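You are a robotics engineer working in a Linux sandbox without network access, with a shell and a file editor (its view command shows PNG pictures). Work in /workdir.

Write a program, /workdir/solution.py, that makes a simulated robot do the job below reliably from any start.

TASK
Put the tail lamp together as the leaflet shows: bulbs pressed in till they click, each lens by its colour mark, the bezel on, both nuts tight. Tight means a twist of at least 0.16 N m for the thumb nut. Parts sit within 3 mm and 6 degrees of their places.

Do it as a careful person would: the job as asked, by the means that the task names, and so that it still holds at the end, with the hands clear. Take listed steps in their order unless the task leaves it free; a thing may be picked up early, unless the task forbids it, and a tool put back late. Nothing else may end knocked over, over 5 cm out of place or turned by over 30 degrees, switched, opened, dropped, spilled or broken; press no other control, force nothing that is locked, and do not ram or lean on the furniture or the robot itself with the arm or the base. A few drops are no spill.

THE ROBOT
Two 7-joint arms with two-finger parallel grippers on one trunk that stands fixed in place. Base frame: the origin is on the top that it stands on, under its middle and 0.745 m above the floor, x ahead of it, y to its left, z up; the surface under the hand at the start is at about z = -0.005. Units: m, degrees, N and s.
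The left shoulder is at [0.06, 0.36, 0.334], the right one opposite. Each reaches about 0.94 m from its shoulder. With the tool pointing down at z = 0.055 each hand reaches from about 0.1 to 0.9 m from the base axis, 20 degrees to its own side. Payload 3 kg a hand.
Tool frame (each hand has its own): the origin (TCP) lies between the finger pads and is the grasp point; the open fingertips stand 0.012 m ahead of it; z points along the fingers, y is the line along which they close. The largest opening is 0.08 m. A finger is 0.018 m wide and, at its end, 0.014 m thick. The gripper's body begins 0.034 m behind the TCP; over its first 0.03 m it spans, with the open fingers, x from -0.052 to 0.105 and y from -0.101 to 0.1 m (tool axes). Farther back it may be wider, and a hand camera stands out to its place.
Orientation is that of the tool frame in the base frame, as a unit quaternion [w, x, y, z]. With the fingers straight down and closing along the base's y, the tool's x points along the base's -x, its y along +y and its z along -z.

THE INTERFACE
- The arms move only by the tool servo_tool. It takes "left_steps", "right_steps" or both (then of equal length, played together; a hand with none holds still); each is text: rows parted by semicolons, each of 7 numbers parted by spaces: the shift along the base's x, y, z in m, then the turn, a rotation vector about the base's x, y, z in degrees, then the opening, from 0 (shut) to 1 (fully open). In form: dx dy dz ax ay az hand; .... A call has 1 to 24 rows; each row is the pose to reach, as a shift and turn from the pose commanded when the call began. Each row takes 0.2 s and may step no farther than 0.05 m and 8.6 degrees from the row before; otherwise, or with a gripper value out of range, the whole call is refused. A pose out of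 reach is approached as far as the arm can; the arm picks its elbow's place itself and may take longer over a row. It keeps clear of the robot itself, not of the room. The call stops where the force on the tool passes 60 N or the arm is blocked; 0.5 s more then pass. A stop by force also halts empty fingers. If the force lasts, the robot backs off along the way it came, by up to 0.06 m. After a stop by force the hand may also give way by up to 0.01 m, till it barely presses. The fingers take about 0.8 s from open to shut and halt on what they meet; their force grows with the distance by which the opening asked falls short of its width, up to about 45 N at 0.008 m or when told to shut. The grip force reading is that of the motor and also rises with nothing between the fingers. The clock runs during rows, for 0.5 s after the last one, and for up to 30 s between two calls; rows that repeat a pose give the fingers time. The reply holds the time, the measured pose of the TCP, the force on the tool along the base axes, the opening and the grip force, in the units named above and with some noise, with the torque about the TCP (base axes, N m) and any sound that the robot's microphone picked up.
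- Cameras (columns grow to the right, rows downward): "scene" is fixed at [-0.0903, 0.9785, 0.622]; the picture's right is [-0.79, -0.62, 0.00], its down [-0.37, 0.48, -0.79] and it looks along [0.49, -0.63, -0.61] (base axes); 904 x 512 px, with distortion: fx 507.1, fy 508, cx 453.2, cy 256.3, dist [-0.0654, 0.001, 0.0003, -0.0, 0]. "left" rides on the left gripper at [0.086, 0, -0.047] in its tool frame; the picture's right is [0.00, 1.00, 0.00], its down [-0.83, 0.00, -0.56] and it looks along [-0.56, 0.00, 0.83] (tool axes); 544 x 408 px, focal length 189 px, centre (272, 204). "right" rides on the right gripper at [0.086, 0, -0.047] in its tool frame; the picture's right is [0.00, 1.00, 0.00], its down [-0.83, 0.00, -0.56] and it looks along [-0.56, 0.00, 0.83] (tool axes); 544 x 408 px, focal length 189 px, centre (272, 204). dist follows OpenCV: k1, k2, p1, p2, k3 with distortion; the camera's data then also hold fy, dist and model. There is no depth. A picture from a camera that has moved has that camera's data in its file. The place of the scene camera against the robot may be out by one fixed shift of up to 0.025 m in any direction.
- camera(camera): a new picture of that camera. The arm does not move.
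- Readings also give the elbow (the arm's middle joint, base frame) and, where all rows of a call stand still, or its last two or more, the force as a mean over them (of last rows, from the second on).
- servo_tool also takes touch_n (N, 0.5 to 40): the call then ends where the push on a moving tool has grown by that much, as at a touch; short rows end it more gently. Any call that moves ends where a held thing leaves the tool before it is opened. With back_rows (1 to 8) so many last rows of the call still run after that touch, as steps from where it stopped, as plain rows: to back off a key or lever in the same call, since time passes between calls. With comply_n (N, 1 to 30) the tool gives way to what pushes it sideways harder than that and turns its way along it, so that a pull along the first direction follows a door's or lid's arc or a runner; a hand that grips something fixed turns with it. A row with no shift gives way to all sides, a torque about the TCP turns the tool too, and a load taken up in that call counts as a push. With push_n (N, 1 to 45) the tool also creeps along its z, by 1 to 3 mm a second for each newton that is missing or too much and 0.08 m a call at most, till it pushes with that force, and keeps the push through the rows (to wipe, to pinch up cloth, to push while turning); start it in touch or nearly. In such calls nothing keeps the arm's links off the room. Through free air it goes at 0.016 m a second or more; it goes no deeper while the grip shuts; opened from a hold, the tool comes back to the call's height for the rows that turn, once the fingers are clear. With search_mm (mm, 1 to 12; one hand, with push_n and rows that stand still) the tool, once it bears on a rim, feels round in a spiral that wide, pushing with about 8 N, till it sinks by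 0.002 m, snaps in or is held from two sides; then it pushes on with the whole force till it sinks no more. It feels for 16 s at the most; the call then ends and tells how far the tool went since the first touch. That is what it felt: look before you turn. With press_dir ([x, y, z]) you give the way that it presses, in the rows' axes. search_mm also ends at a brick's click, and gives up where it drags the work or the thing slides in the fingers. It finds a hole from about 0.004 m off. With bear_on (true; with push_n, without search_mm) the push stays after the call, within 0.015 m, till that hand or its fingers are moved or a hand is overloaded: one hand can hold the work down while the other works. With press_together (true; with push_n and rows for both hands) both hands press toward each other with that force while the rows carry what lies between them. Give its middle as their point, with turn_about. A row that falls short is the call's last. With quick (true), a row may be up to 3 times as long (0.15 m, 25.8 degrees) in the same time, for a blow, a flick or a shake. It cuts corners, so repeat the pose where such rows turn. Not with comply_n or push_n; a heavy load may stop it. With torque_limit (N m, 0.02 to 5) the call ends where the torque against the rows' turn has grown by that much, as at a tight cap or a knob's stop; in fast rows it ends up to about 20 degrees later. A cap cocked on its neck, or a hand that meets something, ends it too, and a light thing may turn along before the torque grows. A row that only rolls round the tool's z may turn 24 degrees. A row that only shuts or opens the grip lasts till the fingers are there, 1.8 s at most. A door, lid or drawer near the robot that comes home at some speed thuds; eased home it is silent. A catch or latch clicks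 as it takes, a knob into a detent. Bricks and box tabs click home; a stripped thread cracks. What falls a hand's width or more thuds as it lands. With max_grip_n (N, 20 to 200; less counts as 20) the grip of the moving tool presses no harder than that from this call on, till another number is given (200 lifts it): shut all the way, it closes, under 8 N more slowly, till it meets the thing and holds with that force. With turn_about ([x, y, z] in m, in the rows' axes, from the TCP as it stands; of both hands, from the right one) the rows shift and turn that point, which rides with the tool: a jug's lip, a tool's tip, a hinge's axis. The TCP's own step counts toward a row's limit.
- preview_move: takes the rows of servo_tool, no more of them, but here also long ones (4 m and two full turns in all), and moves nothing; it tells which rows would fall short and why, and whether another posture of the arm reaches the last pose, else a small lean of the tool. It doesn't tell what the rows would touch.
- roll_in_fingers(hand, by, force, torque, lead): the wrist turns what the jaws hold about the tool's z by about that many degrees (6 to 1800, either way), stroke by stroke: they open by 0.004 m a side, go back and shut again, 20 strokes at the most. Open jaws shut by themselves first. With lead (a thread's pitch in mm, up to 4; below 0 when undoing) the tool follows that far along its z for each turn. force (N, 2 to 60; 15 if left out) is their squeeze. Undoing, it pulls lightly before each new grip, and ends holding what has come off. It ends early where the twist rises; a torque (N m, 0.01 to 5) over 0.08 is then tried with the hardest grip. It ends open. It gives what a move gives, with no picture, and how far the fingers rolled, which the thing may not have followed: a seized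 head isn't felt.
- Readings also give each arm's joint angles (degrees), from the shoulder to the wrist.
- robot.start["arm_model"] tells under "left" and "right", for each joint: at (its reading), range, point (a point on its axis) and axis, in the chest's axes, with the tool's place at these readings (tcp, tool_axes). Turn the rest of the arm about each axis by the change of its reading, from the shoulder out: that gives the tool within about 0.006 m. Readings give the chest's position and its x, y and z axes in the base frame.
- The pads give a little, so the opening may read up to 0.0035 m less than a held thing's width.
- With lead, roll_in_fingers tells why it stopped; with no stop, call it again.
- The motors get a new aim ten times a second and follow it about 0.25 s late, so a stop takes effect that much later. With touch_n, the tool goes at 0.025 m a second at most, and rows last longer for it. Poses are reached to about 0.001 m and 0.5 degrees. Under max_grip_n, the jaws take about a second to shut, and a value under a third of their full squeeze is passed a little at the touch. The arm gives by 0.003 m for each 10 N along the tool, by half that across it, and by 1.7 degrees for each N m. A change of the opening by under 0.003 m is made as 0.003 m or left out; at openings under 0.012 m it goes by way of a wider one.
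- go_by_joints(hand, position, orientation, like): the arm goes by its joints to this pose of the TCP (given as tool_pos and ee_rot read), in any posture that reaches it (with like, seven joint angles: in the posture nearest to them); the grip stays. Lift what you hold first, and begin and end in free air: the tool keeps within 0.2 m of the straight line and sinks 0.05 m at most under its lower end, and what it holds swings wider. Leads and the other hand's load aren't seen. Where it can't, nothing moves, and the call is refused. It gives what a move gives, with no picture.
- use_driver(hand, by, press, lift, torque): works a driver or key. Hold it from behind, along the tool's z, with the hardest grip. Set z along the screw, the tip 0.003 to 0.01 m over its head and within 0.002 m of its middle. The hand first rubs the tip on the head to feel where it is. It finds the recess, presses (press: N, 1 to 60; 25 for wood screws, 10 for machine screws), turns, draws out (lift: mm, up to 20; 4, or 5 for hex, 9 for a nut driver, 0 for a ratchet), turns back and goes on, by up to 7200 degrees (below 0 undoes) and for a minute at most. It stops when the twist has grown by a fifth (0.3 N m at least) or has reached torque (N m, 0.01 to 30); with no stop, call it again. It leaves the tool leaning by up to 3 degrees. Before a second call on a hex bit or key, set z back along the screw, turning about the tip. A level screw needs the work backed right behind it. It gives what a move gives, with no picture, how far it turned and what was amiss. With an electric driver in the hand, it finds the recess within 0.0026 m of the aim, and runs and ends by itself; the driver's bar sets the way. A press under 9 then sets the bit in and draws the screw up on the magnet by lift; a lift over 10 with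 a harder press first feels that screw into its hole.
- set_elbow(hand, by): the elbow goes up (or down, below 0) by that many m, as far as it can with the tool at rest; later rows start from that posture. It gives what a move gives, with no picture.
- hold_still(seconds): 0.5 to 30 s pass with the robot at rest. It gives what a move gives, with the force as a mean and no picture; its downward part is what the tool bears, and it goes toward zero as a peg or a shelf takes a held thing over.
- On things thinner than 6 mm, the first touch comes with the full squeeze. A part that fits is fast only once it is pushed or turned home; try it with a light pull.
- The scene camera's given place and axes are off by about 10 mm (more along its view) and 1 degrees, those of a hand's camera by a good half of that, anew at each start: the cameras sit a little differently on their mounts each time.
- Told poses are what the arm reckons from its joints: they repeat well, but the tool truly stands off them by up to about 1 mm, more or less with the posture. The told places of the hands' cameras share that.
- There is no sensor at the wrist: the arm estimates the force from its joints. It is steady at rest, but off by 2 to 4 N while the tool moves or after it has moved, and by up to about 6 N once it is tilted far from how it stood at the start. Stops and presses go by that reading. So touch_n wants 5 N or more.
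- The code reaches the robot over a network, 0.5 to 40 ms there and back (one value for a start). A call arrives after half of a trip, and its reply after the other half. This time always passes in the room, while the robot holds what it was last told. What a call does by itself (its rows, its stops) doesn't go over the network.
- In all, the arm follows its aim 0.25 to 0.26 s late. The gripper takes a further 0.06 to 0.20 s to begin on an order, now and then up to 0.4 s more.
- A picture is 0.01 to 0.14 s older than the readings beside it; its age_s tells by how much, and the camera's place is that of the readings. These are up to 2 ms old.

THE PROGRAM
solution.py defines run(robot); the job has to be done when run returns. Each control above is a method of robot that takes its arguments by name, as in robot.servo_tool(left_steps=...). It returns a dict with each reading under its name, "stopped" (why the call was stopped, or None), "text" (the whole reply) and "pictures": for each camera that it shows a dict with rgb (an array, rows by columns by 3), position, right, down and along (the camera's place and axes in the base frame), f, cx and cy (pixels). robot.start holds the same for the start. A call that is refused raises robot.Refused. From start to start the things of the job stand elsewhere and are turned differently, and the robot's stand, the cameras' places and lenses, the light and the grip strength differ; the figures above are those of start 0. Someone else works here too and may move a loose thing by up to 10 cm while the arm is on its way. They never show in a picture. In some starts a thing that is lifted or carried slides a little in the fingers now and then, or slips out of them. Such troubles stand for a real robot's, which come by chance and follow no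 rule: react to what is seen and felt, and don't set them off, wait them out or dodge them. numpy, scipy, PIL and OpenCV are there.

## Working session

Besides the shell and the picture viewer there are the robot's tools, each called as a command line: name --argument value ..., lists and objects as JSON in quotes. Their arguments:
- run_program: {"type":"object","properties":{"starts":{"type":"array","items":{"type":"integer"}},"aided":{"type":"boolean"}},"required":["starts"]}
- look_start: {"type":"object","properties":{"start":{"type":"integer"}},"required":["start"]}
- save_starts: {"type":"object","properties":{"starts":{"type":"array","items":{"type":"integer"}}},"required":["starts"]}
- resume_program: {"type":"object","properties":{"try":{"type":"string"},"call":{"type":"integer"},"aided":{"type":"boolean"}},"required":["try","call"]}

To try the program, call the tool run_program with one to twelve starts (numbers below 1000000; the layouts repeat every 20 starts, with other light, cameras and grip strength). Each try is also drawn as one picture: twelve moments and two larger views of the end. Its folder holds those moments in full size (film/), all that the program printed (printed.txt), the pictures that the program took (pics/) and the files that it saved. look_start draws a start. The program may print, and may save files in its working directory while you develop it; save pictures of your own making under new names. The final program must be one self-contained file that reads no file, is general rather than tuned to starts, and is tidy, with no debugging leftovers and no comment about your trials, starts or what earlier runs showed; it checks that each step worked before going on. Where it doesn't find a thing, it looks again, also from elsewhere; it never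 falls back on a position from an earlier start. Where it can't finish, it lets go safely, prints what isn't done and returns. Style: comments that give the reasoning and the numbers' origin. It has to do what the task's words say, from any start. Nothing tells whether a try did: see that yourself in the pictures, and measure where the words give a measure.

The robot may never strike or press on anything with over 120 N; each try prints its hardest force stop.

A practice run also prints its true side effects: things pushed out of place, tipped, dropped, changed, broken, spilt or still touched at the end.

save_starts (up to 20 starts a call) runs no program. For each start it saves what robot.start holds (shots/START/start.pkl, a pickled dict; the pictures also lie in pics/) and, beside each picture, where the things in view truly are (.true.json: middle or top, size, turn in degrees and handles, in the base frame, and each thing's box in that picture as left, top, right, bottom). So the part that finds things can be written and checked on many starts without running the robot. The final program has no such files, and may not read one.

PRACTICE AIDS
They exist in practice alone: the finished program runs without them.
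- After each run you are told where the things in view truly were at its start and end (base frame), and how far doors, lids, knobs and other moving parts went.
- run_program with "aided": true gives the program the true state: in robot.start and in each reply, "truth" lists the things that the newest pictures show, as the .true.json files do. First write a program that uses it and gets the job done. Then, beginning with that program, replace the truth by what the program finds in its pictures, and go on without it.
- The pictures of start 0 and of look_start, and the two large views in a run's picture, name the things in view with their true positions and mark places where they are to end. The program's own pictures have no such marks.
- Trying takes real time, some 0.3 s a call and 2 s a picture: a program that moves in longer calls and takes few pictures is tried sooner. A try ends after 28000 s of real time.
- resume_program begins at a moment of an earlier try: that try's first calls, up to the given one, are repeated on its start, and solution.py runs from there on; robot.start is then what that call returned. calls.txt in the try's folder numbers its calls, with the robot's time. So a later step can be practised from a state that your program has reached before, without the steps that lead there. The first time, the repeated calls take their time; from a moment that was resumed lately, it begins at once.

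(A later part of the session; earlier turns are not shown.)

```bash
cd /workdir && ls src dev runs | head -150 && wc -l src/*.py
```

```text
dev:
base0.py
build.sh
cal0.py
calbody.py
docal.py
env.py
ex1.py
ex2.py
ex3.py
ex4.py
ex5.py
ex6.py
ex7.py
ex8.py
geo.py
gridchk.py
held.pk
hook.py
kin.py
lg.sh
lib.py
lu.py
lu2.py
m.png
m2.png
mo.py
mont.py
moved.py
names.py
p.sh
padfit.py
pr.py
prof.py
reach.py
sheetA.png
sheetB.png
sm.py
sub.py
t.py
t1.py
tab.py
tab.txt
tfind.py
tr.py
vfind.py
x.py
z.py

runs:
002_start1
003_start0
004_start19
004_start4
004_start5
005_start5
006_start5
007_start5
008_start5
009_start5
010_start1
011_start1
012_start5
013_start0
013_start1
014_start100
014_start101
014_start102
014_start103
014_start104
014_start105
014_start106
014_start107
014_start108
014_start109
015_start5
016_start5
017_start5
018_start5
019_start5
020_start5
021_start0
021_start1
021_start2
021_start3
022_start3
023_start3
024_start0
024_start1
024_start2
024_start3
025_start10
025_start4
025_start6
025_start7
025_start8
025_start9
026_start7
027_start7
028_start7
029_start9
030_start10
030_start11
030_start12
030_start13
030_start5
030_start7
031_start12
032_start5
033_start12
034_start12
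035_start12
036_start12
037_start12
038_start12
039_start12
040_start11
040_start12
040_start14
040_start15
040_start16
040_start17
040_start18
040_start19

src:
a_head.py
b_parts.py
c_view.py
d_calib.py
e_find.py
f_arm.py
g_bench.py
h_job.py
  117 src/a_head.py
  141 src/b_parts.py
  156 src/c_view.py
   73 src/d_calib.py
   97 src/e_find.py
  220 src/f_arm.py
  176 src/g_bench.py
  415 src/h_job.py
 1395 total
```

```bash
cd /workdir && cat src/a_head.py src/b_parts.py src/f_arm.py
```

```text
"""Assemble the tail lamp: bulbs, lenses, bezel, thumb nuts, in the leaflet's order.

Everything is located with the hand cameras, which are calibrated first. The left
hand fits the parts; the right one holds a part that lay on its side while the left
takes it anew from the top. Lengths are in m, angles in degrees, in the base frame.
"""
import copy
import itertools
from dataclasses import dataclass, field, replace

import cv2
import numpy as np
from scipy import ndimage
from scipy.optimize import least_squares
from scipy.spatial import Delaunay, cKDTree
from scipy.spatial.transform import Rotation

X, Y, UP = np.eye(3)


class Setback(Exception):
    """A step did not work out; its caller may try again."""


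# ---------------------------------------------------------------- geometry

def turn(axis, degrees):
    return Rotation.from_rotvec(np.multiply(axis, degrees), degrees=True).as_matrix()


def unit(v):
    return v / np.maximum(np.linalg.norm(v, axis=-1, keepdims=True), 1e-12)


def heading(v):
    return np.degrees(np.arctan2(v[1], v[0]))


def wrap(degrees):
    return (degrees + 180) % 360 - 180


def angle_between(a, b):
    return np.degrees(np.arccos(np.clip(unit(a) @ unit(b), -1, 1)))


def flat_distance(a, b):
    return np.linalg.norm(np.asarray(a)[..., :2] - np.asarray(b)[..., :2], axis=-1)


class Pose:
    """A frame: origin p and axes R (columns). Calling it maps local points out."""

    def __init__(self, p=(0, 0, 0), R=np.eye(3)):
        self.p, self.R = np.array(p, float), np.array(R, float)

    def __call__(self, points):
        return np.asarray(points) @ self.R.T + self.p

    def __mul__(self, other):
        return Pose(self(other.p), self.R @ other.R)

    def inverse(self):
        return Pose(-self.p @ self.R, self.R.T)

    def local(self, points):
        return (np.asarray(points) - self.p) @ self.R

    def shifted(self, by):
        return Pose(self.p + by, self.R)

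    def at_height(self, z):
        return Pose([*self.p[:2], z], self.R)

    def moved(self, twist):
        """Shifted by twist[:3] and turned about its origin by twist[3:] (degrees)."""
        return Pose(self.p + twist[:3], turn(twist[3:], 1) @ self.R)

    def turned(self, degrees):
        return Pose(self.p, turn(UP, degrees) @ self.R)

    def twist_to(self, other):
        return np.r_[other.p - self.p, Rotation.from_matrix(other.R @ self.R.T).as_rotvec(degrees=True)]

    @property
    def axis(self):
        return self.R[:, 2]


def pointing_down(p, yaw, pitch=0):
    """A tool pose whose camera faces along the heading yaw; pitch tips its view downward."""
    return Pose(p, turn(UP, yaw) @ turn(Y, 180 + pitch))


def circle(radius, z, x=0.0, count=48):
    a = np.arange(count) * 2 * np.pi / count
    return np.c_[x + radius * np.cos(a), radius * np.sin(a), np.full(count, z)]


def circle_edge(radius, z, x=0.0, count=32):
    """An edge is an array of rows: a point on it and its direction there."""
    points = circle(radius, z, x, count)
    return np.c_[points, unit(np.roll(points, -1, 0) - np.roll(points, 1, 0))]


def line_edge(a, b, count):
    a, b = np.array(a, float), np.array(b, float)
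    share = (np.arange(count)[:, None] + 1) / (count + 1)
    return np.c_[a + share * (b - a), np.tile(unit(b - a), (count, 1))]


def frame_edge(half_x, half_y, z):
    """The sides of a level rectangle, with a point at each corner and about every 5 mm."""
    corners = np.array([[1, 1, 1], [-1, 1, 1], [-1, -1, 1], [1, -1, 1]]) * [half_x, half_y, z]
    points = np.vstack([np.linspace(a, b, int(np.linalg.norm(b - a) / 0.005), endpoint=False)
                        for a, b in zip(corners, np.roll(corners, -1, 0))])
    return np.c_[points, unit(np.roll(points, -1, 0) - points)]

# ---------------------------------------------------------------- the hand's shape (tool frame)

# A finger's tip and its slanting shank, generously, with y counted from the pad's face.
FINGER = [np.array([[x, y, z] for x in (-0.011, 0.011) for y, z in outline]) for outline in (
    [(-0.0015, 0.014), (0.016, 0.014), (-0.0015, -0.009), (0.016, -0.009)],
    [(0.006, -0.005), (0.017, -0.004), (0.013, -0.036), (0.029, -0.026), (0.029, -0.036)])]
PALM_EDGE = np.array([0.03, 0, -0.032])
HAND_RADIUS = 0.115  # of palm and camera round the tool's axis


def clearance(tool, opening, points):
    """The least distance of these points from the hand, taken as boxes: fingertips, shanks, palm, camera."""
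    boxes = np.array([[-10, 10, 15, 12], [-11, 11, 27, -8], [-33, 33, 101, -34], [-52, 105, 30, -34]]) / 1000
    boxes[:2, 2] += opening / 2
    back, front, side, bottom = boxes.T[..., None]
    x, y, z = tool.local(points).T
    beyond = np.array([np.maximum(back - x, x - front), abs(y) - side, z - bottom])
    return np.min(np.linalg.norm(np.maximum(beyond, 0), axis=0) + np.minimum(beyond.max(0), 0))


# The edges that the camera sees of the open hand's dark pads, eight points on each.
PAD_EDGES = np.vstack([line_edge(*np.multiply(ends, [1, side, 1]) / 1000, 8) for side in (-1, 1) for ends in (
    [(9.44, 41, 8.93), (9.44, 48.84, 8.93)], [(9.44, 48.84, 5), (9.44, 48.84, -4)],
    [(8.4, 48.84, -5.03), (-8.4, 48.84, -5.03)], [(-9.44, 48.84, -5.03), (-9.44, 41, -5.03)],
    [(-9.44, 40.44, -4), (-9.44, 40.44, 1)])])


# ---------------------------------------------------------------- the things' shapes, measured in close-ups

def turned(*profile, x=0.0):
    """A convex solid of revolution from pairs of radius and height in mm."""
    return np.vstack([circle(radius / 1000, z / 1000, x) for radius, z in profile])


def block(half_x, half_y, bottom, top):
    return np.vstack([frame_edge(half_x, half_y, z)[:, :3] for z in (bottom, top)])


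def paleness(rgb):
    """In ratios, so that a white part stands out from the tray in the shade too."""
    return np.log(rgb.min(-1) + 15)


def blueness(rgb):
    return np.clip(4 * np.log((rgb[..., 2] + 10) / (rgb[..., 1] + 10)), -1, 1)


def paperiness(rgb):
    return np.clip(2.5 - 15 * np.ptp(rgb, axis=-1) / (rgb.max(-1) + 20), 0, 1) * np.clip(rgb.min(-1) / 60 - 1, 0, 1)


def hue_between(low, high):
    """Makes a measure of how strongly a colour has a hue in this range, where red is 0 and yellow 60."""
    def likeness(rgb):
        red, green, blue = np.moveaxis(rgb, -1, 0)
        hue = np.degrees(np.arctan2(np.sqrt(3) * (green - blue), 2 * red - green - blue))
        return np.clip(np.minimum(hue - low, high - hue) / 6 + 0.5, 0, 1) * np.ptp(rgb, axis=-1) / (rgb.max(-1) + 20)
    return likeness


@dataclass(eq=False)
class Kind:
    """A kind of thing. Its z axis is up when it is mounted."""
    name: str
    likeness: object     # tells its colour from the ground's
    inside: np.ndarray   # seen from above: points that have that colour,
    outside: np.ndarray  # and points beside them that have not
    rests: list          # the ways it can lie: the tilt of its axis, its origin's height over the ground
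    pieces: list         # convex solids, of which the later may hide the earlier
    edges: np.ndarray = field(default_factory=lambda: np.zeros((0, 6)))  # further edges on its faces
    width: float = 0.0   # between the pads
    hold: float = 0.0    # the TCP's height over its origin: the fingertips stay off what it stands on
    yaws: tuple = (0,)   # the turns in which to look for it

    @property
    def is_round(self):
        return len(self.yaws) == 1

    @property
    def outline(self):
        """What to fit on the table: a bulb's base mirrors the tray or is hidden, so it is left out."""
        return replace(self, pieces=self.pieces[1:]) if self is BULB else self

    @property
    def solids(self):
        """The room that it takes. Beads along its face stand for a shape that has no convex pieces."""
        return self.pieces or [turned((4, -8), (4, 0))[::6] + point for point in self.inside]


SOCKETS, STUDS = (-0.056, 0.0, 0.056), (-0.108, 0.108)  # along the body and the bezel
MARKS = np.array([[x, -0.0395, 0.0085] for x in SOCKETS])
TRAY_FLOOR = 0.004
BULB_BASE = 0.0148  # its diameter

BULB = Kind("bulb", paleness, turned((1, 0), (5, 0), (9, 0)), turned((17, 0)), [(78, 0.0125), (0, 0.0285)],
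            [turned((7.3, -27.6), (7.3, -11.6)),
             turned((7.3, -11.6), (11.45, -6.1), (12.2, -3.15), (12.2, 3.85), (10.05, 8), (4.25, 12))],
            width=0.0245, hold=0.004)
LENSES = [Kind(f"{colour} lens", likeness, turned((3, 8), (11, 8), (18, 8)), turned((31, 8)),
               [(0, 0.024), (95, 0.0238), (180, 0.024)],
               [turned((26, -23.9), (26, -21.9)), turned((22.9, -21.9), (22.9, 10.15), (19, 18.3), (9.65, 23.4))],
               width=0.046, hold=-0.001)  # the pads stay on the wall: they can catch on the edge under the dome
          for colour, likeness in (("white", paleness), ("red", hue_between(-25, 13)), ("orange", hue_between(14, 48)))]
NUT = Kind("thumb nut", hue_between(29, 75), turned((5.5, 8), (8, 8)), turned((16, 8)),
           [(0, 0.009), (90, 0.0112), (180, 0.009)], [turned((7.1, -9.15), (7.1, -3)), turned((11.25, -3), (11.25, 9.15))],
           circle_edge(0.00295, 0.00915, count=10), width=0.0226, hold=0.0075)

BEZEL_RIM = np.vstack([circle_edge(0.0295, 0.004, x) for x in SOCKETS])
BEZEL_ENDS = np.vstack([circle_edge(0.011, 0.004, x, 16) for x in STUDS])
BEZEL = Kind("bezel", paleness,
             np.vstack([turned((26.5, 4), x=x) for x in SOCKETS]
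                       + [circle(0.007, 0.004, share * x, 14) for x in STUDS for share in (0.84, 0.89, 1)]),
             np.vstack([turned((19, 4), (34, 4), x=x) for x in SOCKETS] + [turned((16, 4), x=x) for x in STUDS]),
             [(0, 0.011), (0, 0.004)], [],
             np.vstack([BEZEL_RIM[abs(BEZEL_RIM[:, 1]) > 0.013], BEZEL_ENDS[abs(BEZEL_ENDS[:, 0]) > 0.107]]
                       + [circle_edge(0.0235, 0.004, x) for x in SOCKETS]
                       + [circle_edge(0.0035, 0.004, x, 12) for x in STUDS]
                       + [line_edge((x, y, 0.004), (0.8 * x, y, 0.004), 6) for x in STUDS for y in (-0.011, 0.011)]),
             width=0.0585, hold=0.006, yaws=range(-90, 90, 3))
BODY = Kind("lamp body", blueness,  # its flange, which no part covers
            np.vstack([np.linspace([-0.122, y, 0.008], [0.122, y, 0.008]) for y in (-0.043, -0.038, 0.038, 0.043)]),
            frame_edge(0.137, 0.057, 0.008)[:, :3], [(0, 0)],
            [block(0.1278, 0.0478, 0.002, 0.008), block(0.121, 0.0305, 0.01, 0.0157)]
            + [turned((18.6, 23.5), x=x) for x in SOCKETS]
            + [turned((8.2, 19.3), x=x) for x in STUDS] + [turned((2.8, 19), (2.8, 37.4), x=x) for x in STUDS],
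            np.vstack([circle_edge(radius, z, x, 20) for x in SOCKETS for radius, z in ((0.0077, 0.028), (0.0165, 0.0232))]
                      + [line_edge(mark + (x, -0.005, 0), mark + (x, 0.005, 0), 8) for mark in MARKS for x in (-0.0142, 0.0142)]),
            width=0.0625, hold=0.0215, yaws=range(-90, 90, 3))
# An A3 sheet that leans back along its x axis; the origin is the middle of its foot.
LEAFLET = Kind("leaflet", paperiness, np.linspace([0.008, -0.205, 0], [0.008, 0.205, 0], 60),
               np.vstack([np.linspace([-0.008, -0.21, 0], [-0.008, 0.21, 0], 60)]
                         + [np.linspace([0.005, side * 0.218, 0], [0.005, side * 0.24, 0], 10) for side in (-1, 1)]),
               [(0, 0)], [np.vstack([np.linspace([0, y, 0.003], [0.14, y, 0.265], 25) for y in np.linspace(-0.21, 0.21, 29)])],
               yaws=range(-40, 40, 2))
# The trays' rims and the rings for the bulbs matter only because a finger could land on them.
TRAYS = [Kind("tray", lambda rgb: 1.0 - is_mat(rgb), frame_edge(x - 0.006, y - 0.006, 0.01)[:, :3],
              frame_edge(x + 0.006, y + 0.006, 0.01)[:, :3], [(0, 0)], [block(x, y, 0.004, 0.014)],
              frame_edge(x - 0.004, y - 0.004, 0.014), yaws=range(-90, 90, 3)) for x, y in ((0.145, 0.135), (0.14, 0.085))]
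RING = Kind("ring", paleness, turned((9.8, 0)), turned((15, 0), (4, 0)), [(0, 0.01)],
            [turned((11.8, 0))], circle_edge(0.008, 0, count=12))


# ---------------------------------------------------------------- the arms

FULL_GAP = 0.08
COLUMN = np.array([0.06, 0.36, 0])  # the foot of the left arm
# From the arm model: nearer to its column than this, an arm that points down runs out
# of elbow and has to fold its wrist over. That in turn limits how high it can hover.
FOLD_RADIUS = 0.32
HOVER_BY_RADIUS = [0.16, 0.19, 0.22, FOLD_RADIUS], [0.07, 0.09, 0.105, 0.115]


class Arm:
    """One arm with its gripper and camera. Both arms share the newest readings."""

    def __init__(self, robot, side, readings):
        self.robot, self.side, self.readings = robot, side, readings
        self.sign = 1 if side == "left" else -1
        self.column = COLUMN * [1, self.sign, 1]
        # Rows count from the commanded pose, so that one is tracked beside the measured one.
        self.aim, self.opening = self.pose, FULL_GAP
        self.correction, self.cast = Pose(), 1
        self.sounds = ""

    def read(self, name):
        return np.array(self.readings[f"{self.side}_{name}"])

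    @property
    def pose(self):
        return Pose(self.read("tool_pos"), Rotation.from_quat(np.roll(self.read("ee_rot"), -1)).as_matrix())

    @property
    def gap(self):
        return float(self.read("finger_gap"))

    @property
    def fold(self):
        """The way (-1, 0 or 1) the wrist is folded: the forearm rolled over and the wrist bent backward."""
        roll, bend = self.read("joint angles")[4:6]
        return int(np.sign(roll)) if abs(roll) > 90 and bend < 20 else 0

    @property
    def is_holding(self):
        return self.opening == 0 and self.gap > 0.004

    def order(self, control, **arguments):
        try:
            reply = getattr(self.robot, control)(**arguments)
        except self.robot.Refused as refusal:
            raise Setback(f"{control} was refused: {refusal}") from None
        self.readings.update(reply)
        self.sounds += str(reply.get("heard") or "")
        return reply

    def look(self):
        self.order("hold_still", seconds=0.5)  # the arm settles, and the picture is older than the readings
        picture = self.robot.camera(camera=self.side)["pictures"][self.side]
        return View(picture, self.pose, self.gap, self.correction, self.cast)

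    def follow(self, path, **options):
        """Go through these poses, one a row; tell whether nothing stopped it."""
        for start in range(0, len(path), 24):
            leg = path[start:start + 24]
            rows = [" ".join(f"{v:.5f}" for v in (*self.aim.twist_to(pose), self.opening / FULL_GAP)) for pose in leg]
            reply = self.order("servo_tool", **{f"{self.side}_steps": ";".join(rows)}, **options)
            if reply["stopped"] or "out of reach" in reply["text"] or "push_n" in options:
                self.aim = self.pose
                return False
            self.aim = leg[-1]
        return True

    def slide(self, goal, step=0.03, spin=8, **options):
        """Go straight toward goal, by at most step and spin a row."""
        twist = self.aim.twist_to(goal)
        count = np.ceil(max(1, np.linalg.norm(twist[:3]) / step, np.linalg.norm(twist[3:]) / spin))
        return self.follow([self.aim.moved(twist * row / count) for row in np.arange(1, count + 1)], **options)

    def reach(self, goal, **options):
        if not self.slide(goal, **options):
            raise Setback(f"the {self.side} hand was held up on its way")

    def grip(self, opening, force=200):
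        self.opening = min(opening, FULL_GAP)
        self.slide(self.aim, max_grip_n=force)

    def take_over(self, other, width):
        """Close on what the other hand holds, which lets go only once this one feels the right width."""
        opening = self.opening
        self.grip(0, 28)
        if abs(self.gap - width) > 0.004:
            self.grip(opening)
            raise Setback(f"the {self.side} hand missed what the other holds")
        other.grip(other.gap + 0.012)

    def lower(self, z, force=6):
        """Go straight down toward the height z; tell whether the hand or its load touched something."""
        goal = self.aim.at_height(z)
        touched = not self.slide(goal, step=0.003, touch_n=force)
        if touched:
            self.aim = goal.at_height(self.pose.p[2])
        return touched

    def wiggle_down(self, z):
        """Go down in a fine helix, so that a close-fitting part never rests long on an edge."""
        middle = self.aim
        helix = [middle.at_height(height).shifted(turn(UP, 60 * row) @ [0.0012, 0, 0])
                 for row, height in enumerate(np.arange(middle.p[2], z, -0.0003))]
        self.follow(helix + [middle.at_height(z)], touch_n=20)  # rubbing round inside the fit takes about 10 N

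    def bearings(self, pose):
        """Distance and heading of a pose from the column, and the tool's yaw against that heading."""
        azimuth = heading(pose.p - self.column)
        return flat_distance(pose.p, self.column), azimuth, wrap(heading(pose.R[:, 1]) - 90 - azimuth)

    def wrist_turn(self, pose, fold):
        """About how far the last joint is from the middle of its range (-45, give or take 164)."""
        return wrap(self.sign * self.bearings(pose)[2] - 160 * fold + 45)

    def fold_for(self, pose):
        """The way (-1, 0 or 1) to fold the wrist for a pose that points down; the present one if it will do."""
        radius = self.bearings(pose)[0]
        if radius > FOLD_RADIUS + (0.025 if self.fold else -0.008):
            return 0
        return min((1, -1), key=lambda fold: abs(self.wrist_turn(pose, fold)) * (fold != self.fold or
                                                                               abs(self.wrist_turn(pose, fold)) > 120))

    def strain(self, pose):
        return abs(self.wrist_turn(pose, self.fold_for(pose)))

    def can_reach(self, pose):
        """Whether a pose that points down is in reach."""
        radius, _, yaw = self.bearings(pose)
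        # Near the column the camera has to be on the far side.
        least_yaw = np.interp(radius, [0.14, 0.16, 0.19, 0.21, 0.215], [181, 160, 140, 100, 0])
        return radius < 0.78 and abs(yaw) >= least_yaw and self.strain(pose) < 156 - 15 * abs(self.fold_for(pose))

    def posture_for(self, pose, fold):
        """Joint angles that are right at the gates, and elsewhere good enough to pick among the solutions."""
        azimuth, last = self.bearings(pose)[1], self.wrist_turn(pose, fold) - 45
        middle = [9, 53 * fold, 150, 162 * fold, -26] if fold else [-9, 0, 168, 0, 21]
        return [-self.sign * azimuth - 48 * fold, *middle, last]

    def pose_in(self, posture):
        """Where the arm model has the tool at these joint angles."""
        model = self.robot.start["arm_model"][self.side]
        pose = Pose(model["tcp"], np.transpose(model["tool_axes"]))
        for point, axis, angle in reversed(list(zip(model["point"], model["axis"], posture - model["at"]))):
            pose = Pose(point, turn(axis, angle)) * Pose(point).inverse() * pose
        return pose.shifted(self.robot.start["chest position"])

    def swing(self, goal, posture=None):
        """Go by the joints."""
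        posture = self.posture_for(goal, self.fold) if posture is None else posture
        orientation = np.roll(Rotation.from_matrix(goal.R).as_quat(), 1)
        reply = self.order("go_by_joints", hand=self.side, position=goal.p.tolist(),
                           orientation=orientation.tolist(), like=[float(angle) for angle in posture])
        self.aim = self.pose if reply["stopped"] else goal
        if reply["stopped"]:
            raise Setback(f"the {self.side} arm was stopped on its way")

    def hover(self, pose):
        """The pose, raised if need be so that the hand and its load clear all parts."""
        return pose.at_height(max(pose.p[2], np.interp(self.bearings(pose)[0], *HOVER_BY_RADIUS)))

    def gate(self, azimuth, yaw, fold):
        """A pose on a ring round the column, where the hand is free to turn any way."""
        place = [0.265, 0, 0.12] if fold else [0.335, 0, 0.125]
        return pointing_down(self.column + turn(UP, azimuth) @ place, azimuth + yaw)

    def rise(self):
        goal = self.hover(self.aim)
        if goal.p[2] > self.aim.p[2] + 0.002:
            self.slide(goal, step=0.02)
        # A push leaves the commanded pose deeper than the tool stood; in free air the two agree again.
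        if np.linalg.norm(self.pose.p - self.aim.p) > 0.0015:
            self.aim = self.pose
            self.slide(goal)

    def withdraw(self):
        self.rise()
        if self.aim.p[2] < 0.15:
            self.slide(self.gate(*self.bearings(self.aim)[1:], self.fold))

    def refold(self, fold):
        """Change the wrist's fold, by way of none. That swings the hand out, so it is done far from the leaflet."""
        self.withdraw()
        if fold != self.fold:
            self.swing(self.gate(60 * self.sign, self.bearings(self.aim)[2], self.fold))
            for stage in (0, fold) if fold and self.fold else (fold,):
                goal = self.posture_for(self.gate(60 * self.sign, self.sign * (160 * stage - 45), stage), stage)
                # The hand tips by 20 degrees on the way, which with a load is allowed only bit by bit.
                for posture in np.linspace(self.read("joint angles"), goal, 8)[1:]:
                    self.swing(self.pose_in(posture), posture)

    def travel(self, goal):
        """Hover over a pose that points down. Long ways go by the joints, since long rows let the elbow wander."""
        twist, fold = self.aim.twist_to(goal), self.fold_for(goal)
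        wrist_turns = self.wrist_turn(self.aim, fold) - self.wrist_turn(goal, fold)
        if np.linalg.norm(twist[:2]) > 0.12 or fold != self.fold or abs(wrist_turns) > 60:
            self.refold(fold)
            self.swing(self.gate(*self.bearings(goal)[1:], fold))
        self.rise()
        self.reach(self.hover(goal))

    def let_go(self):
        self.grip(self.gap + 0.01)
        self.rise()

    def set_down(self, pose):
        """Lower what the hand holds toward a pose until it touches, and leave it there."""
        self.travel(pose)
        self.lower(pose.p[2])
        self.let_go()

    def park(self):
        goal = pointing_down(self.column + turn(UP, 40 * self.sign) @ [0.4, 0, 0.32], 40 * self.sign)
        if np.linalg.norm(goal.p - self.aim.p) > 0.01:
            self.refold(0)
            self.swing(goal)
```

```bash
cd /workdir && cat src/h_job.py
```

```text
# ---------------------------------------------------------------- the job

# Where the left hand looks from: azimuth and radius round its column, yaw and pitch.
STATIONS = [(60, 0.38, 0, 25), (25, 0.38, 0, 25), (-10, 0.35, 0, 30), (-45, 0.38, 0, 25), (-62, 0.58, 0, 25), (-50, 0.35, 80, 0)]
# For each part: the height of its origin when it is mounted, how far above that it is clear of the lamp,
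# and how far above it may stand once it has found its seat, before it is pressed or screwed home.
SEATS = {BULB: (0.044, 0.02, 0.005), **dict.fromkeys(LENSES, (0.04, 0.047, 0.004)),
         BEZEL: (0.023, 0.05, 0.003), NUT: (0.036, 0.018, 0.008)}
THREAD_PITCH = 0.001  # M6
TIGHT = 0.25          # the task's 0.16 N m and the noise of the arm's estimate
STROKE = 48           # half a stroke on a nut; any wider, the fingers would sweep the lens
OVER_RIM = 0.0065     # a grasp on a small part has to be this much higher to clear a tray's rim
TRIES = 8             # for each part


def seat_of(kind, x=0.0):
    return Thing(kind, Pose([x, 0, SEATS[kind][0]]))


@dataclass
class Grasp:
    pose: Pose
    width: float
    cost: float = 0.0        # how much worse than the ideal it is, as a loss of clearance
    makeshift: bool = False  # good only for moving the thing into the open
    opening: float = 0.0
    merit: float = 0.0


def grasps_for(thing):
    """The ways to take a thing from above."""
    kind, top = thing.kind, thing.pose.p + thing.kind.hold * UP
    if not kind.is_round:
        return [Grasp(pointing_down(top, heading(thing.pose.R[:, 0]) + yaw), kind.width) for yaw in (0, 180)]
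    if not 45 < thing.tilt < 135:
        return [Grasp(pointing_down(top + up * UP, yaw), kind.width, up)
                for yaw in range(0, 360, 10) for up in ((0, OVER_RIM) if kind is NUT else (0,))]
    # The other hand gets at a lying bulb's base only where that points away from the camera. Between
    # a ring and the rim any grasp has to do: with the fingertips above those, or from end to end.
    foot = heading(-thing.pose.axis)
    along = turn(UP, foot) @ X
    return ([Grasp(pointing_down(top - back * along, foot + skew), kind.width, abs(skew) / 8000 + back / 3)
             for skew in range(-20, 21, 5) for back in (0, 0.002, 0.004)]
            + [Grasp(pointing_down(top + up * UP, foot + way + skew), kind.width, 0.005 + abs(skew) / 4e4 + up / 6, True)
               for way in (0, 180) for skew in range(-40, 41, 10) for up in (0, OVER_RIM)]
            + [Grasp(pointing_down(top + 0.008 * along, foot + way), 0.04, 0.005, True) for way in (-90, 90)])


class Fitter:
    def __init__(self, robot):
        readings = dict(robot.start)
        self.left, self.right = Arm(robot, "left", readings), Arm(robot, "right", readings)
        self.bench = None
        self.held = None    # the part in the left hand; its pose counts from the tool
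        self.source = None  # the tool's pose where that was picked up

    # ---- looking round

    def tour(self, offset):
        """Views of the whole table; the offset moves the stations on by so many degrees."""
        arm = self.left
        arm.refold(0)
        views = []
        for azimuth, radius, yaw, pitch in STATIONS:
            arm.swing(pointing_down(arm.column + turn(UP, azimuth + offset) @ [radius, 0, 0.24], azimuth + yaw, pitch))
            views.append(arm.look().without([self.held.carried_by(arm.pose)] if self.held else []))
        return views

    def survey(self, offset):
        """Look the table over. The first time, the same views calibrate the camera."""
        self.right.park()
        views = self.tour(offset)
        if not self.bench:
            cast = colour_cast(views)
            for view in views:
                view.rgb /= cast
            correction, table = calibrate(views)
            for view in views:
                view.correct(correction)
            self.left.cast, self.left.correction, self.bench = cast, correction, Bench(table)
        self.bench.update(views, self.held)

    # ---- picking up and putting down

    def plan_grasp(self, thing):
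        """The grasp that leaves the hand most room, up to the 5 mm that cover the errors of sight and arm."""
        arm, obstacles = self.left, self.bench.obstacles(but=thing)
        is_tall = obstacles[:, 2] > thing.pose.p[2] + 0.025  # only then can the palm meet it
        obstacles = obstacles[np.argsort(flat_distance(obstacles, thing.pose.p) - 0.07 * is_tall)[:3000]]
        options = []
        for grasp, spare in itertools.product(grasps_for(thing), (0.016, 0.007)):
            if arm.can_reach(grasp.pose):
                room = min(clearance(grasp.pose, grasp.width + spare, obstacles), 0.005)
                merit = room + 5 * min(room - 0.001, 0) + spare / 10 - grasp.cost - arm.strain(grasp.pose) / 2e5
                options += [replace(grasp, opening=grasp.width + spare, merit=merit)] * bool(room > -0.003)
        if not options:
            raise Setback(f"the {thing.kind.name} is out of reach")
        return max(options, key=lambda option: option.merit)

    def take_hold(self, thing):
        """Close the left hand on a thing, looking twice on the way down: someone may move it."""
        arm, name = self.left, thing.kind.name
        grasp = self.plan_grasp(thing)
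        arm.grip(grasp.opening)
        arm.travel(grasp.pose)
        self.bench.follow(thing, arm.look())
        grasp = self.plan_grasp(thing)
        print('  grasp', round(grasp.merit * 1e3, 1), round(grasp.cost * 1e3, 1), grasp.makeshift, np.round(arm.bearings(grasp.pose), 3))  # dbg
        arm.travel(grasp.pose)
        arm.grip(grasp.opening)
        if arm.lower(thing.top + 0.02):
            raise Setback(f"something is in the way to the {name}")
        before = thing.pose.p
        self.bench.follow(thing, arm.look())
        truth(thing)  # dbg
        goal = grasp.pose.shifted(thing.pose.p - before)
        arm.reach(goal.at_height(arm.aim.p[2]))
        if arm.lower(goal.p[2]) and arm.pose.p[2] > goal.p[2] + 0.002:
            raise Setback(f"the fingers met something beside the {name}")
        arm.grip(0, 30)
        if abs(arm.gap - grasp.width) > 0.004:
            arm.grip(grasp.opening)
            raise Setback(f"the fingers missed the {name}")
        return grasp

    def handiest(self, kind):
        things = [thing for thing in self.bench.loose if thing.kind is kind]
        if not things:
            raise Setback(f"no {kind.name} is to be seen")
        return max(things, key=lambda thing: self.plan_grasp(thing).merit)

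    def fetch(self, thing):
        """Get a part into the left hand."""
        arm, grasp = self.left, self.take_hold(thing)
        self.bench.loose = [other for other in self.bench.loose if other is not thing]
        self.held, self.source = thing.carried_by(arm.pose.inverse()), arm.aim
        self.held.pose.p[1] = 0  # the jaws centre it
        arm.rise()
        self.feel_grip()
        if grasp.makeshift:
            # Lay it so that the wrist is as far from its limits now as at the proper grasp.
            spot, skew = self.bench.open_spot(COLUMN), wrap(heading(thing.pose.axis) - heading(arm.aim.R[:, 0]))
            self.put_down(pointing_down(spot, heading(spot - COLUMN) - 45 - skew / 2))
            raise Setback(f"the {thing.kind.name} had to be moved into the open")

    def put_down(self, pose):
        self.left.set_down(pose.at_height(self.bench.table))
        self.held = None

    def feel_grip(self):
        if self.left.gap < self.held.kind.width / 2:
            name, self.held = self.held.kind.name, None
            raise Setback(f"the {name} has slipped out of the fingers")

    def see_grip(self):
        """See how the part sits in the fingers, since it may slide; return the view with the part masked."""
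        view, kind, fits = self.left.look(), self.held.kind, []
        self.feel_grip()
        for x, z in itertools.product((0, -0.004, 0.004), repeat=2):
            start = view.tool * self.held.pose.shifted([x, 0, z])
            fits.append(fit(kind, start, [view], play(0.001, 0.002, 6 if kind is BULB else 0.5, 1)))
            if fits[0][1] > 0.55:  # it is about where it was
                break
        pose, support = max(fits, key=lambda found: found[1])
        self.held.pose = view.tool.inverse() * pose
        print('  held', round(support, 2), (self.held.pose.p * 1e3).round(1), np.degrees(self.held.pose.axis[:2]).round(1))  # dbg
        truth(Thing(kind, pose))  # dbg
        if support < CREDIBLE:
            raise Setback(f"the {kind.name} has shifted in the fingers")
        return view.without([self.held.carried_by(view.tool)])

    def stand_up(self):
        """The right hand holds a lying bulb's base like a vice, while the left swings round the ball to its top."""
        left, right = self.left, self.right
        # Midway between the arms, and high enough for an upright palm. A lying bulb's base dips by 12 degrees.
        ball, down = np.array([0.36, 0.05, 0.24]), turn(X, 12) @ -Y
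        left.refold(0)
        left.swing(pointing_down(ball, -90))
        # The jaws may or may not have squared a bulb that they took askew.
        skew = -(left.aim * self.held.pose).axis[0] / 2
        vice = Pose(ball + 0.027 * down + 0.022 * skew * X, np.c_[-X, np.cross(down, X), -down])
        right.grip(0.032)
        right.swing(vice.shifted(0.06 * down), posture=[26, 21, -5, 153, 113, 101, -84])
        try:
            self.see_grip()
            left.reach(left.aim.shifted(ball - left.aim(self.held.pose.p)))
            right.reach(vice, step=0.005, touch_n=8)
            right.take_over(left, BULB_BASE)
            self.held = None
            left.reach(pointing_down(ball - BULB.hold * down, -90, -78) * Pose(R=turn(X, -np.degrees(skew))))
            left.take_over(right, BULB.width)
            self.held = Thing(BULB, Pose(BULB.hold * UP, turn(Y, 180)))
        finally:
            right.slide(vice.shifted(0.06 * down), step=0.01)
        right.park()
        left.swing(left.gate(-45, -45, 0).at_height(0.18))

    def make_room(self):
        """Lift the bare body to a better place, if it lies too near the column or the leaflet to work on."""
        arm, bench = self.left, self.bench
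        goal = bench.roomy_place()
        if np.allclose(bench.body.twist_to(goal), 0):
            return
        print('  move body', bench.body.twist_to(goal))  # dbg
        body = Thing(BODY, bench.body)
        self.take_hold(body)
        try:
            arm.reach(arm.aim.shifted(0.01 * UP), step=0.004)
            arm.reach(goal * body.pose.inverse() * arm.aim, step=0.008, spin=4)
        finally:
            arm.slide(arm.aim.at_height(bench.table + BODY.hold), step=0.003)
            arm.let_go()
        bench.body = goal
        bench.follow_body(arm.look())

    # ---- mounting

    def tool_over(self, seat):
        """The tool's pose that has the held part, or else its own middle, on the seat.

        The jaws close across the body, where they miss the neighbours; of the two ways the easier is taken.
        """
        place = self.bench.body * seat.pose
        lengthwise = heading(place.R[:, 0])
        tool = min((pointing_down(place.p, lengthwise + yaw) for yaw in (0, 180)), key=self.left.strain)
        if not self.held:
            return tool.shifted(seat.kind.hold * UP)
        part = tool * self.held.pose
        skew = 0 if seat.kind.is_round else wrap(2 * (lengthwise - heading(part.R[:, 0]))) / 2
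        tool = tool.moved(np.r_[0, 0, 0, np.degrees(np.cross(part.axis, UP)) + skew * UP])
        return tool.shifted(place.p - tool(self.held.pose.p))

    def line_up(self, seat):
        """Bring the part over its seat. Both are in the same picture, so the camera's errors mostly cancel."""
        arm = self.left
        arm.travel(self.tool_over(seat))
        for slacks in ((1, 0.2), (0.2,)):  # from low down, few edges tell the body's place along its length
            self.bench.follow_body(self.see_grip(), slacks)
            truth(Thing(BODY, self.bench.body))  # dbg
            goal = self.tool_over(seat)
            if self.held.tilt < 165:  # leaning more, the palm would meet the neighbours
                self.put_down(self.source)
                raise Setback(f"the {seat.kind.name} sat askew in the fingers")
            arm.reach(goal.shifted(SEATS[seat.kind][1] * UP), step=0.01)
        return goal

    def insert(self, seat):
        """Lower the held part into its seat. If it stops high, press a little; then feel round for the hole."""
        arm, goal = self.left, self.line_up(seat)
        deep_enough = goal.p[2] + SEATS[seat.kind][2]
        arm.sounds, forces = "", (6, 12, None, 12)
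        if seat.kind is BEZEL:
            # Caught on a lens or a stud it would tip in the fingers and jam, the worse the harder it is pressed.
            arm.reach(goal.shifted(0.039 * UP), step=0.005)
            arm.wiggle_down(goal.p[2] + 0.013)
            forces = (6, 12)
        for force in forces:
            if force:
                arm.lower(goal.p[2] - 0.004, force)
            else:
                arm.follow([arm.aim] * 8, push_n=10, search_mm=5)
            print('  short', force or 'search', round((arm.pose.p[2] - goal.p[2]) * 1e3, 1), 'off', (goal.local(arm.pose.p)[:2] * 1e3).round(1))  # dbg
            self.feel_grip()
            if arm.pose.p[2] < deep_enough:
                return
        raise Setback(f"the {seat.kind.name} did not find its seat")

    def press_home(self, seat):
        """Press on the bulb's top with the shut fingers, which can't cant it as a grip can, till it clicks."""
        arm = self.left
        arm.travel(self.tool_over(seat))
        arm.grip(0)
        if not arm.lower(seat.carried_by(self.bench.body).top + 0.005):
            raise Setback("there is no bulb in the socket")
        upright = arm.pose.p
        for _ in range(9):
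            if "snap" in arm.sounds or "click" in arm.sounds:
                print('  click at', arm.read("wrist_force")[2])  # dbg
                arm.rise()
                arm.grip(FULL_GAP / 2)
                return
            # The arm gives 0.3 mm a newton, so a step adds 7 N; a push fit takes 42 N at the most.
            # It also gives sideways, which is made up for: a leaning bulb snaps upright with a hard jolt.
            if arm.read("wrist_force")[2] < 49:
                arm.slide(arm.aim.shifted(np.r_[1.3 * (upright - arm.pose.p)[:2], -0.002]), step=0.001)
        raise Setback("the bulb did not click")

    def screw_down(self, seat):
        """Turn the nut in strokes, following the thread, until it is tight.

        Over a long stroke the torque reading can drift by as much as the limit, so after
        a stop the nut has to resist three short twists as well, each with a fresh grip.
        """
        arm, opening = self.left, NUT.width + 0.008
        if self.held:  # the thread has to catch before the fingers let go
            place = arm.pose(self.held.pose.p)
            arm.slide(Pose(place, turn(UP, -STROKE)) * arm.aim.shifted(-place), torque_limit=TIGHT)
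            place, self.held = place + NUT.hold * UP, None
        else:
            arm.grip(opening)
            arm.travel(self.tool_over(seat))
            self.bench.follow_body(arm.look())
            arm.travel(self.tool_over(seat))
            arm.lower(self.tool_over(seat).p[2] + 0.002)
            place = arm.pose.p
        lowest, stops = self.tool_over(seat), 0
        middle = Pose(place, lowest.R)
        arm.grip(opening)
        for _ in range(50):  # 23 long strokes make the 6 mm of thread
            half, spin = (5, 4) if stops else (STROKE, 8)
            arm.reach(middle.turned(half))
            arm.grip(0, 35)  # harder, the jolt at the stop turns the whole lamp
            if arm.gap < NUT.width / 2:
                break
            middle = middle.at_height(max(middle.p[2] - THREAD_PITCH * half / 180, lowest.p[2]))
            stops = 0 if arm.slide(middle.turned(-half), spin=spin, torque_limit=TIGHT) else stops + 1
            print('  stops', stops)  # dbg
            arm.grip(opening)
            if stops == 4:
                return
        arm.grip(opening)
        raise Setback("the nut did not come tight")

    def mount(self, seat, afresh):
        """Fit one part. After a setback it may be on its seat already, or caught on that seat's rim."""
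        arm, bench = self.left, self.bench
        print('==', seat.kind.name)  # dbg
        part = None if afresh or self.held else bench.near_seat(seat, bench.views)
        if not self.held and not bench.sits_on(part, seat, SEATS[seat.kind][2]):
            if not bench.mounted and not part:
                self.make_room()
            self.fetch(part or self.handiest(seat.kind))
        if self.held:
            if self.held.tilt < 135:
                self.stand_up()
            self.insert(seat)
        if seat.kind is NUT:
            self.screw_down(seat)
        if self.held:
            arm.let_go()
            self.held = None
        if seat.kind is BULB:
            self.press_home(seat)
        self.inspect(seat)
        bench.mounted.append(seat)

    def inspect(self, seat):
        """See that a part sits on its seat; from all round, if one view leaves a doubt, as a highlight can."""
        bench = self.bench
        self.left.travel(self.tool_over(seat))
        view = self.left.look()
        bench.follow_body(view)
        if not bench.sits_on(bench.near_seat(seat, [view]), seat):
            self.survey(offset=0)
            if not bench.sits_on(bench.near_seat(seat, bench.views), seat):
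                raise Setback(f"the {seat.kind.name} is not seen on its seat")

    # ---- the whole

    def free_hands(self, both):
        """Set down what the right hand was left with, and on request the left hand's part."""
        left, right = self.left, self.right
        if right.is_holding:
            left.park()
            spot = self.bench.open_spot(right.column)
            right.set_down(pointing_down(spot, heading(spot - right.column)))
        if not left.is_holding:
            self.held = None
        if self.held and both:
            self.put_down(self.source)

    def to_do(self):
        """The empty seats, in the leaflet's order."""
        seats = ([seat_of(BULB, x) for x in SOCKETS] + [seat_of(*lens) for lens in zip(self.bench.lens_order, SOCKETS)]
                 + [seat_of(BEZEL)] + [seat_of(NUT, x) for x in STUDS])
        return seats[len(self.bench.mounted):]

    def work(self):
        """Fit part after part. Any setback leads to a fresh look at everything, from other places in turn."""
        for arm in (self.right, self.left):
            arm.slide(arm.aim.at_height(max(arm.aim.p[2], 0.32)))  # over the leaflet's top
        setbacks = 0
        while setbacks < TRIES:
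            try:
                self.free_hands(both=setbacks % 2 == 0)
                self.survey(offset=4 * (setbacks % 3))
                for seat in self.to_do():
                    self.mount(seat, afresh=not setbacks)
                    setbacks = 0
                return
            except Setback as why:
                print(f"Setback: {why}.")
                setbacks += 1
                if setbacks == 5: break  # dbg

    def finish(self):
        """Let go, get the hands clear and tell what is left undone."""
        for step in (lambda: self.free_hands(both=True), self.right.park, self.left.park):
            try:
                step()
            except Setback as why:
                print(f"Setback: {why}.")
        done = [seat.kind for seat in self.bench.mounted] if self.bench else []
        undone = [f"{count - done.count(kind)} {kind.name}" for kind, count in PARTS.items() if done.count(kind) < count]
        print(f"Not fitted: {', '.join(undone)}." if undone else "The tail lamp is assembled.")


def run(robot):
    fitter = Fitter(robot)
    try:
        fitter.work()
    finally:
        fitter.finish()
```

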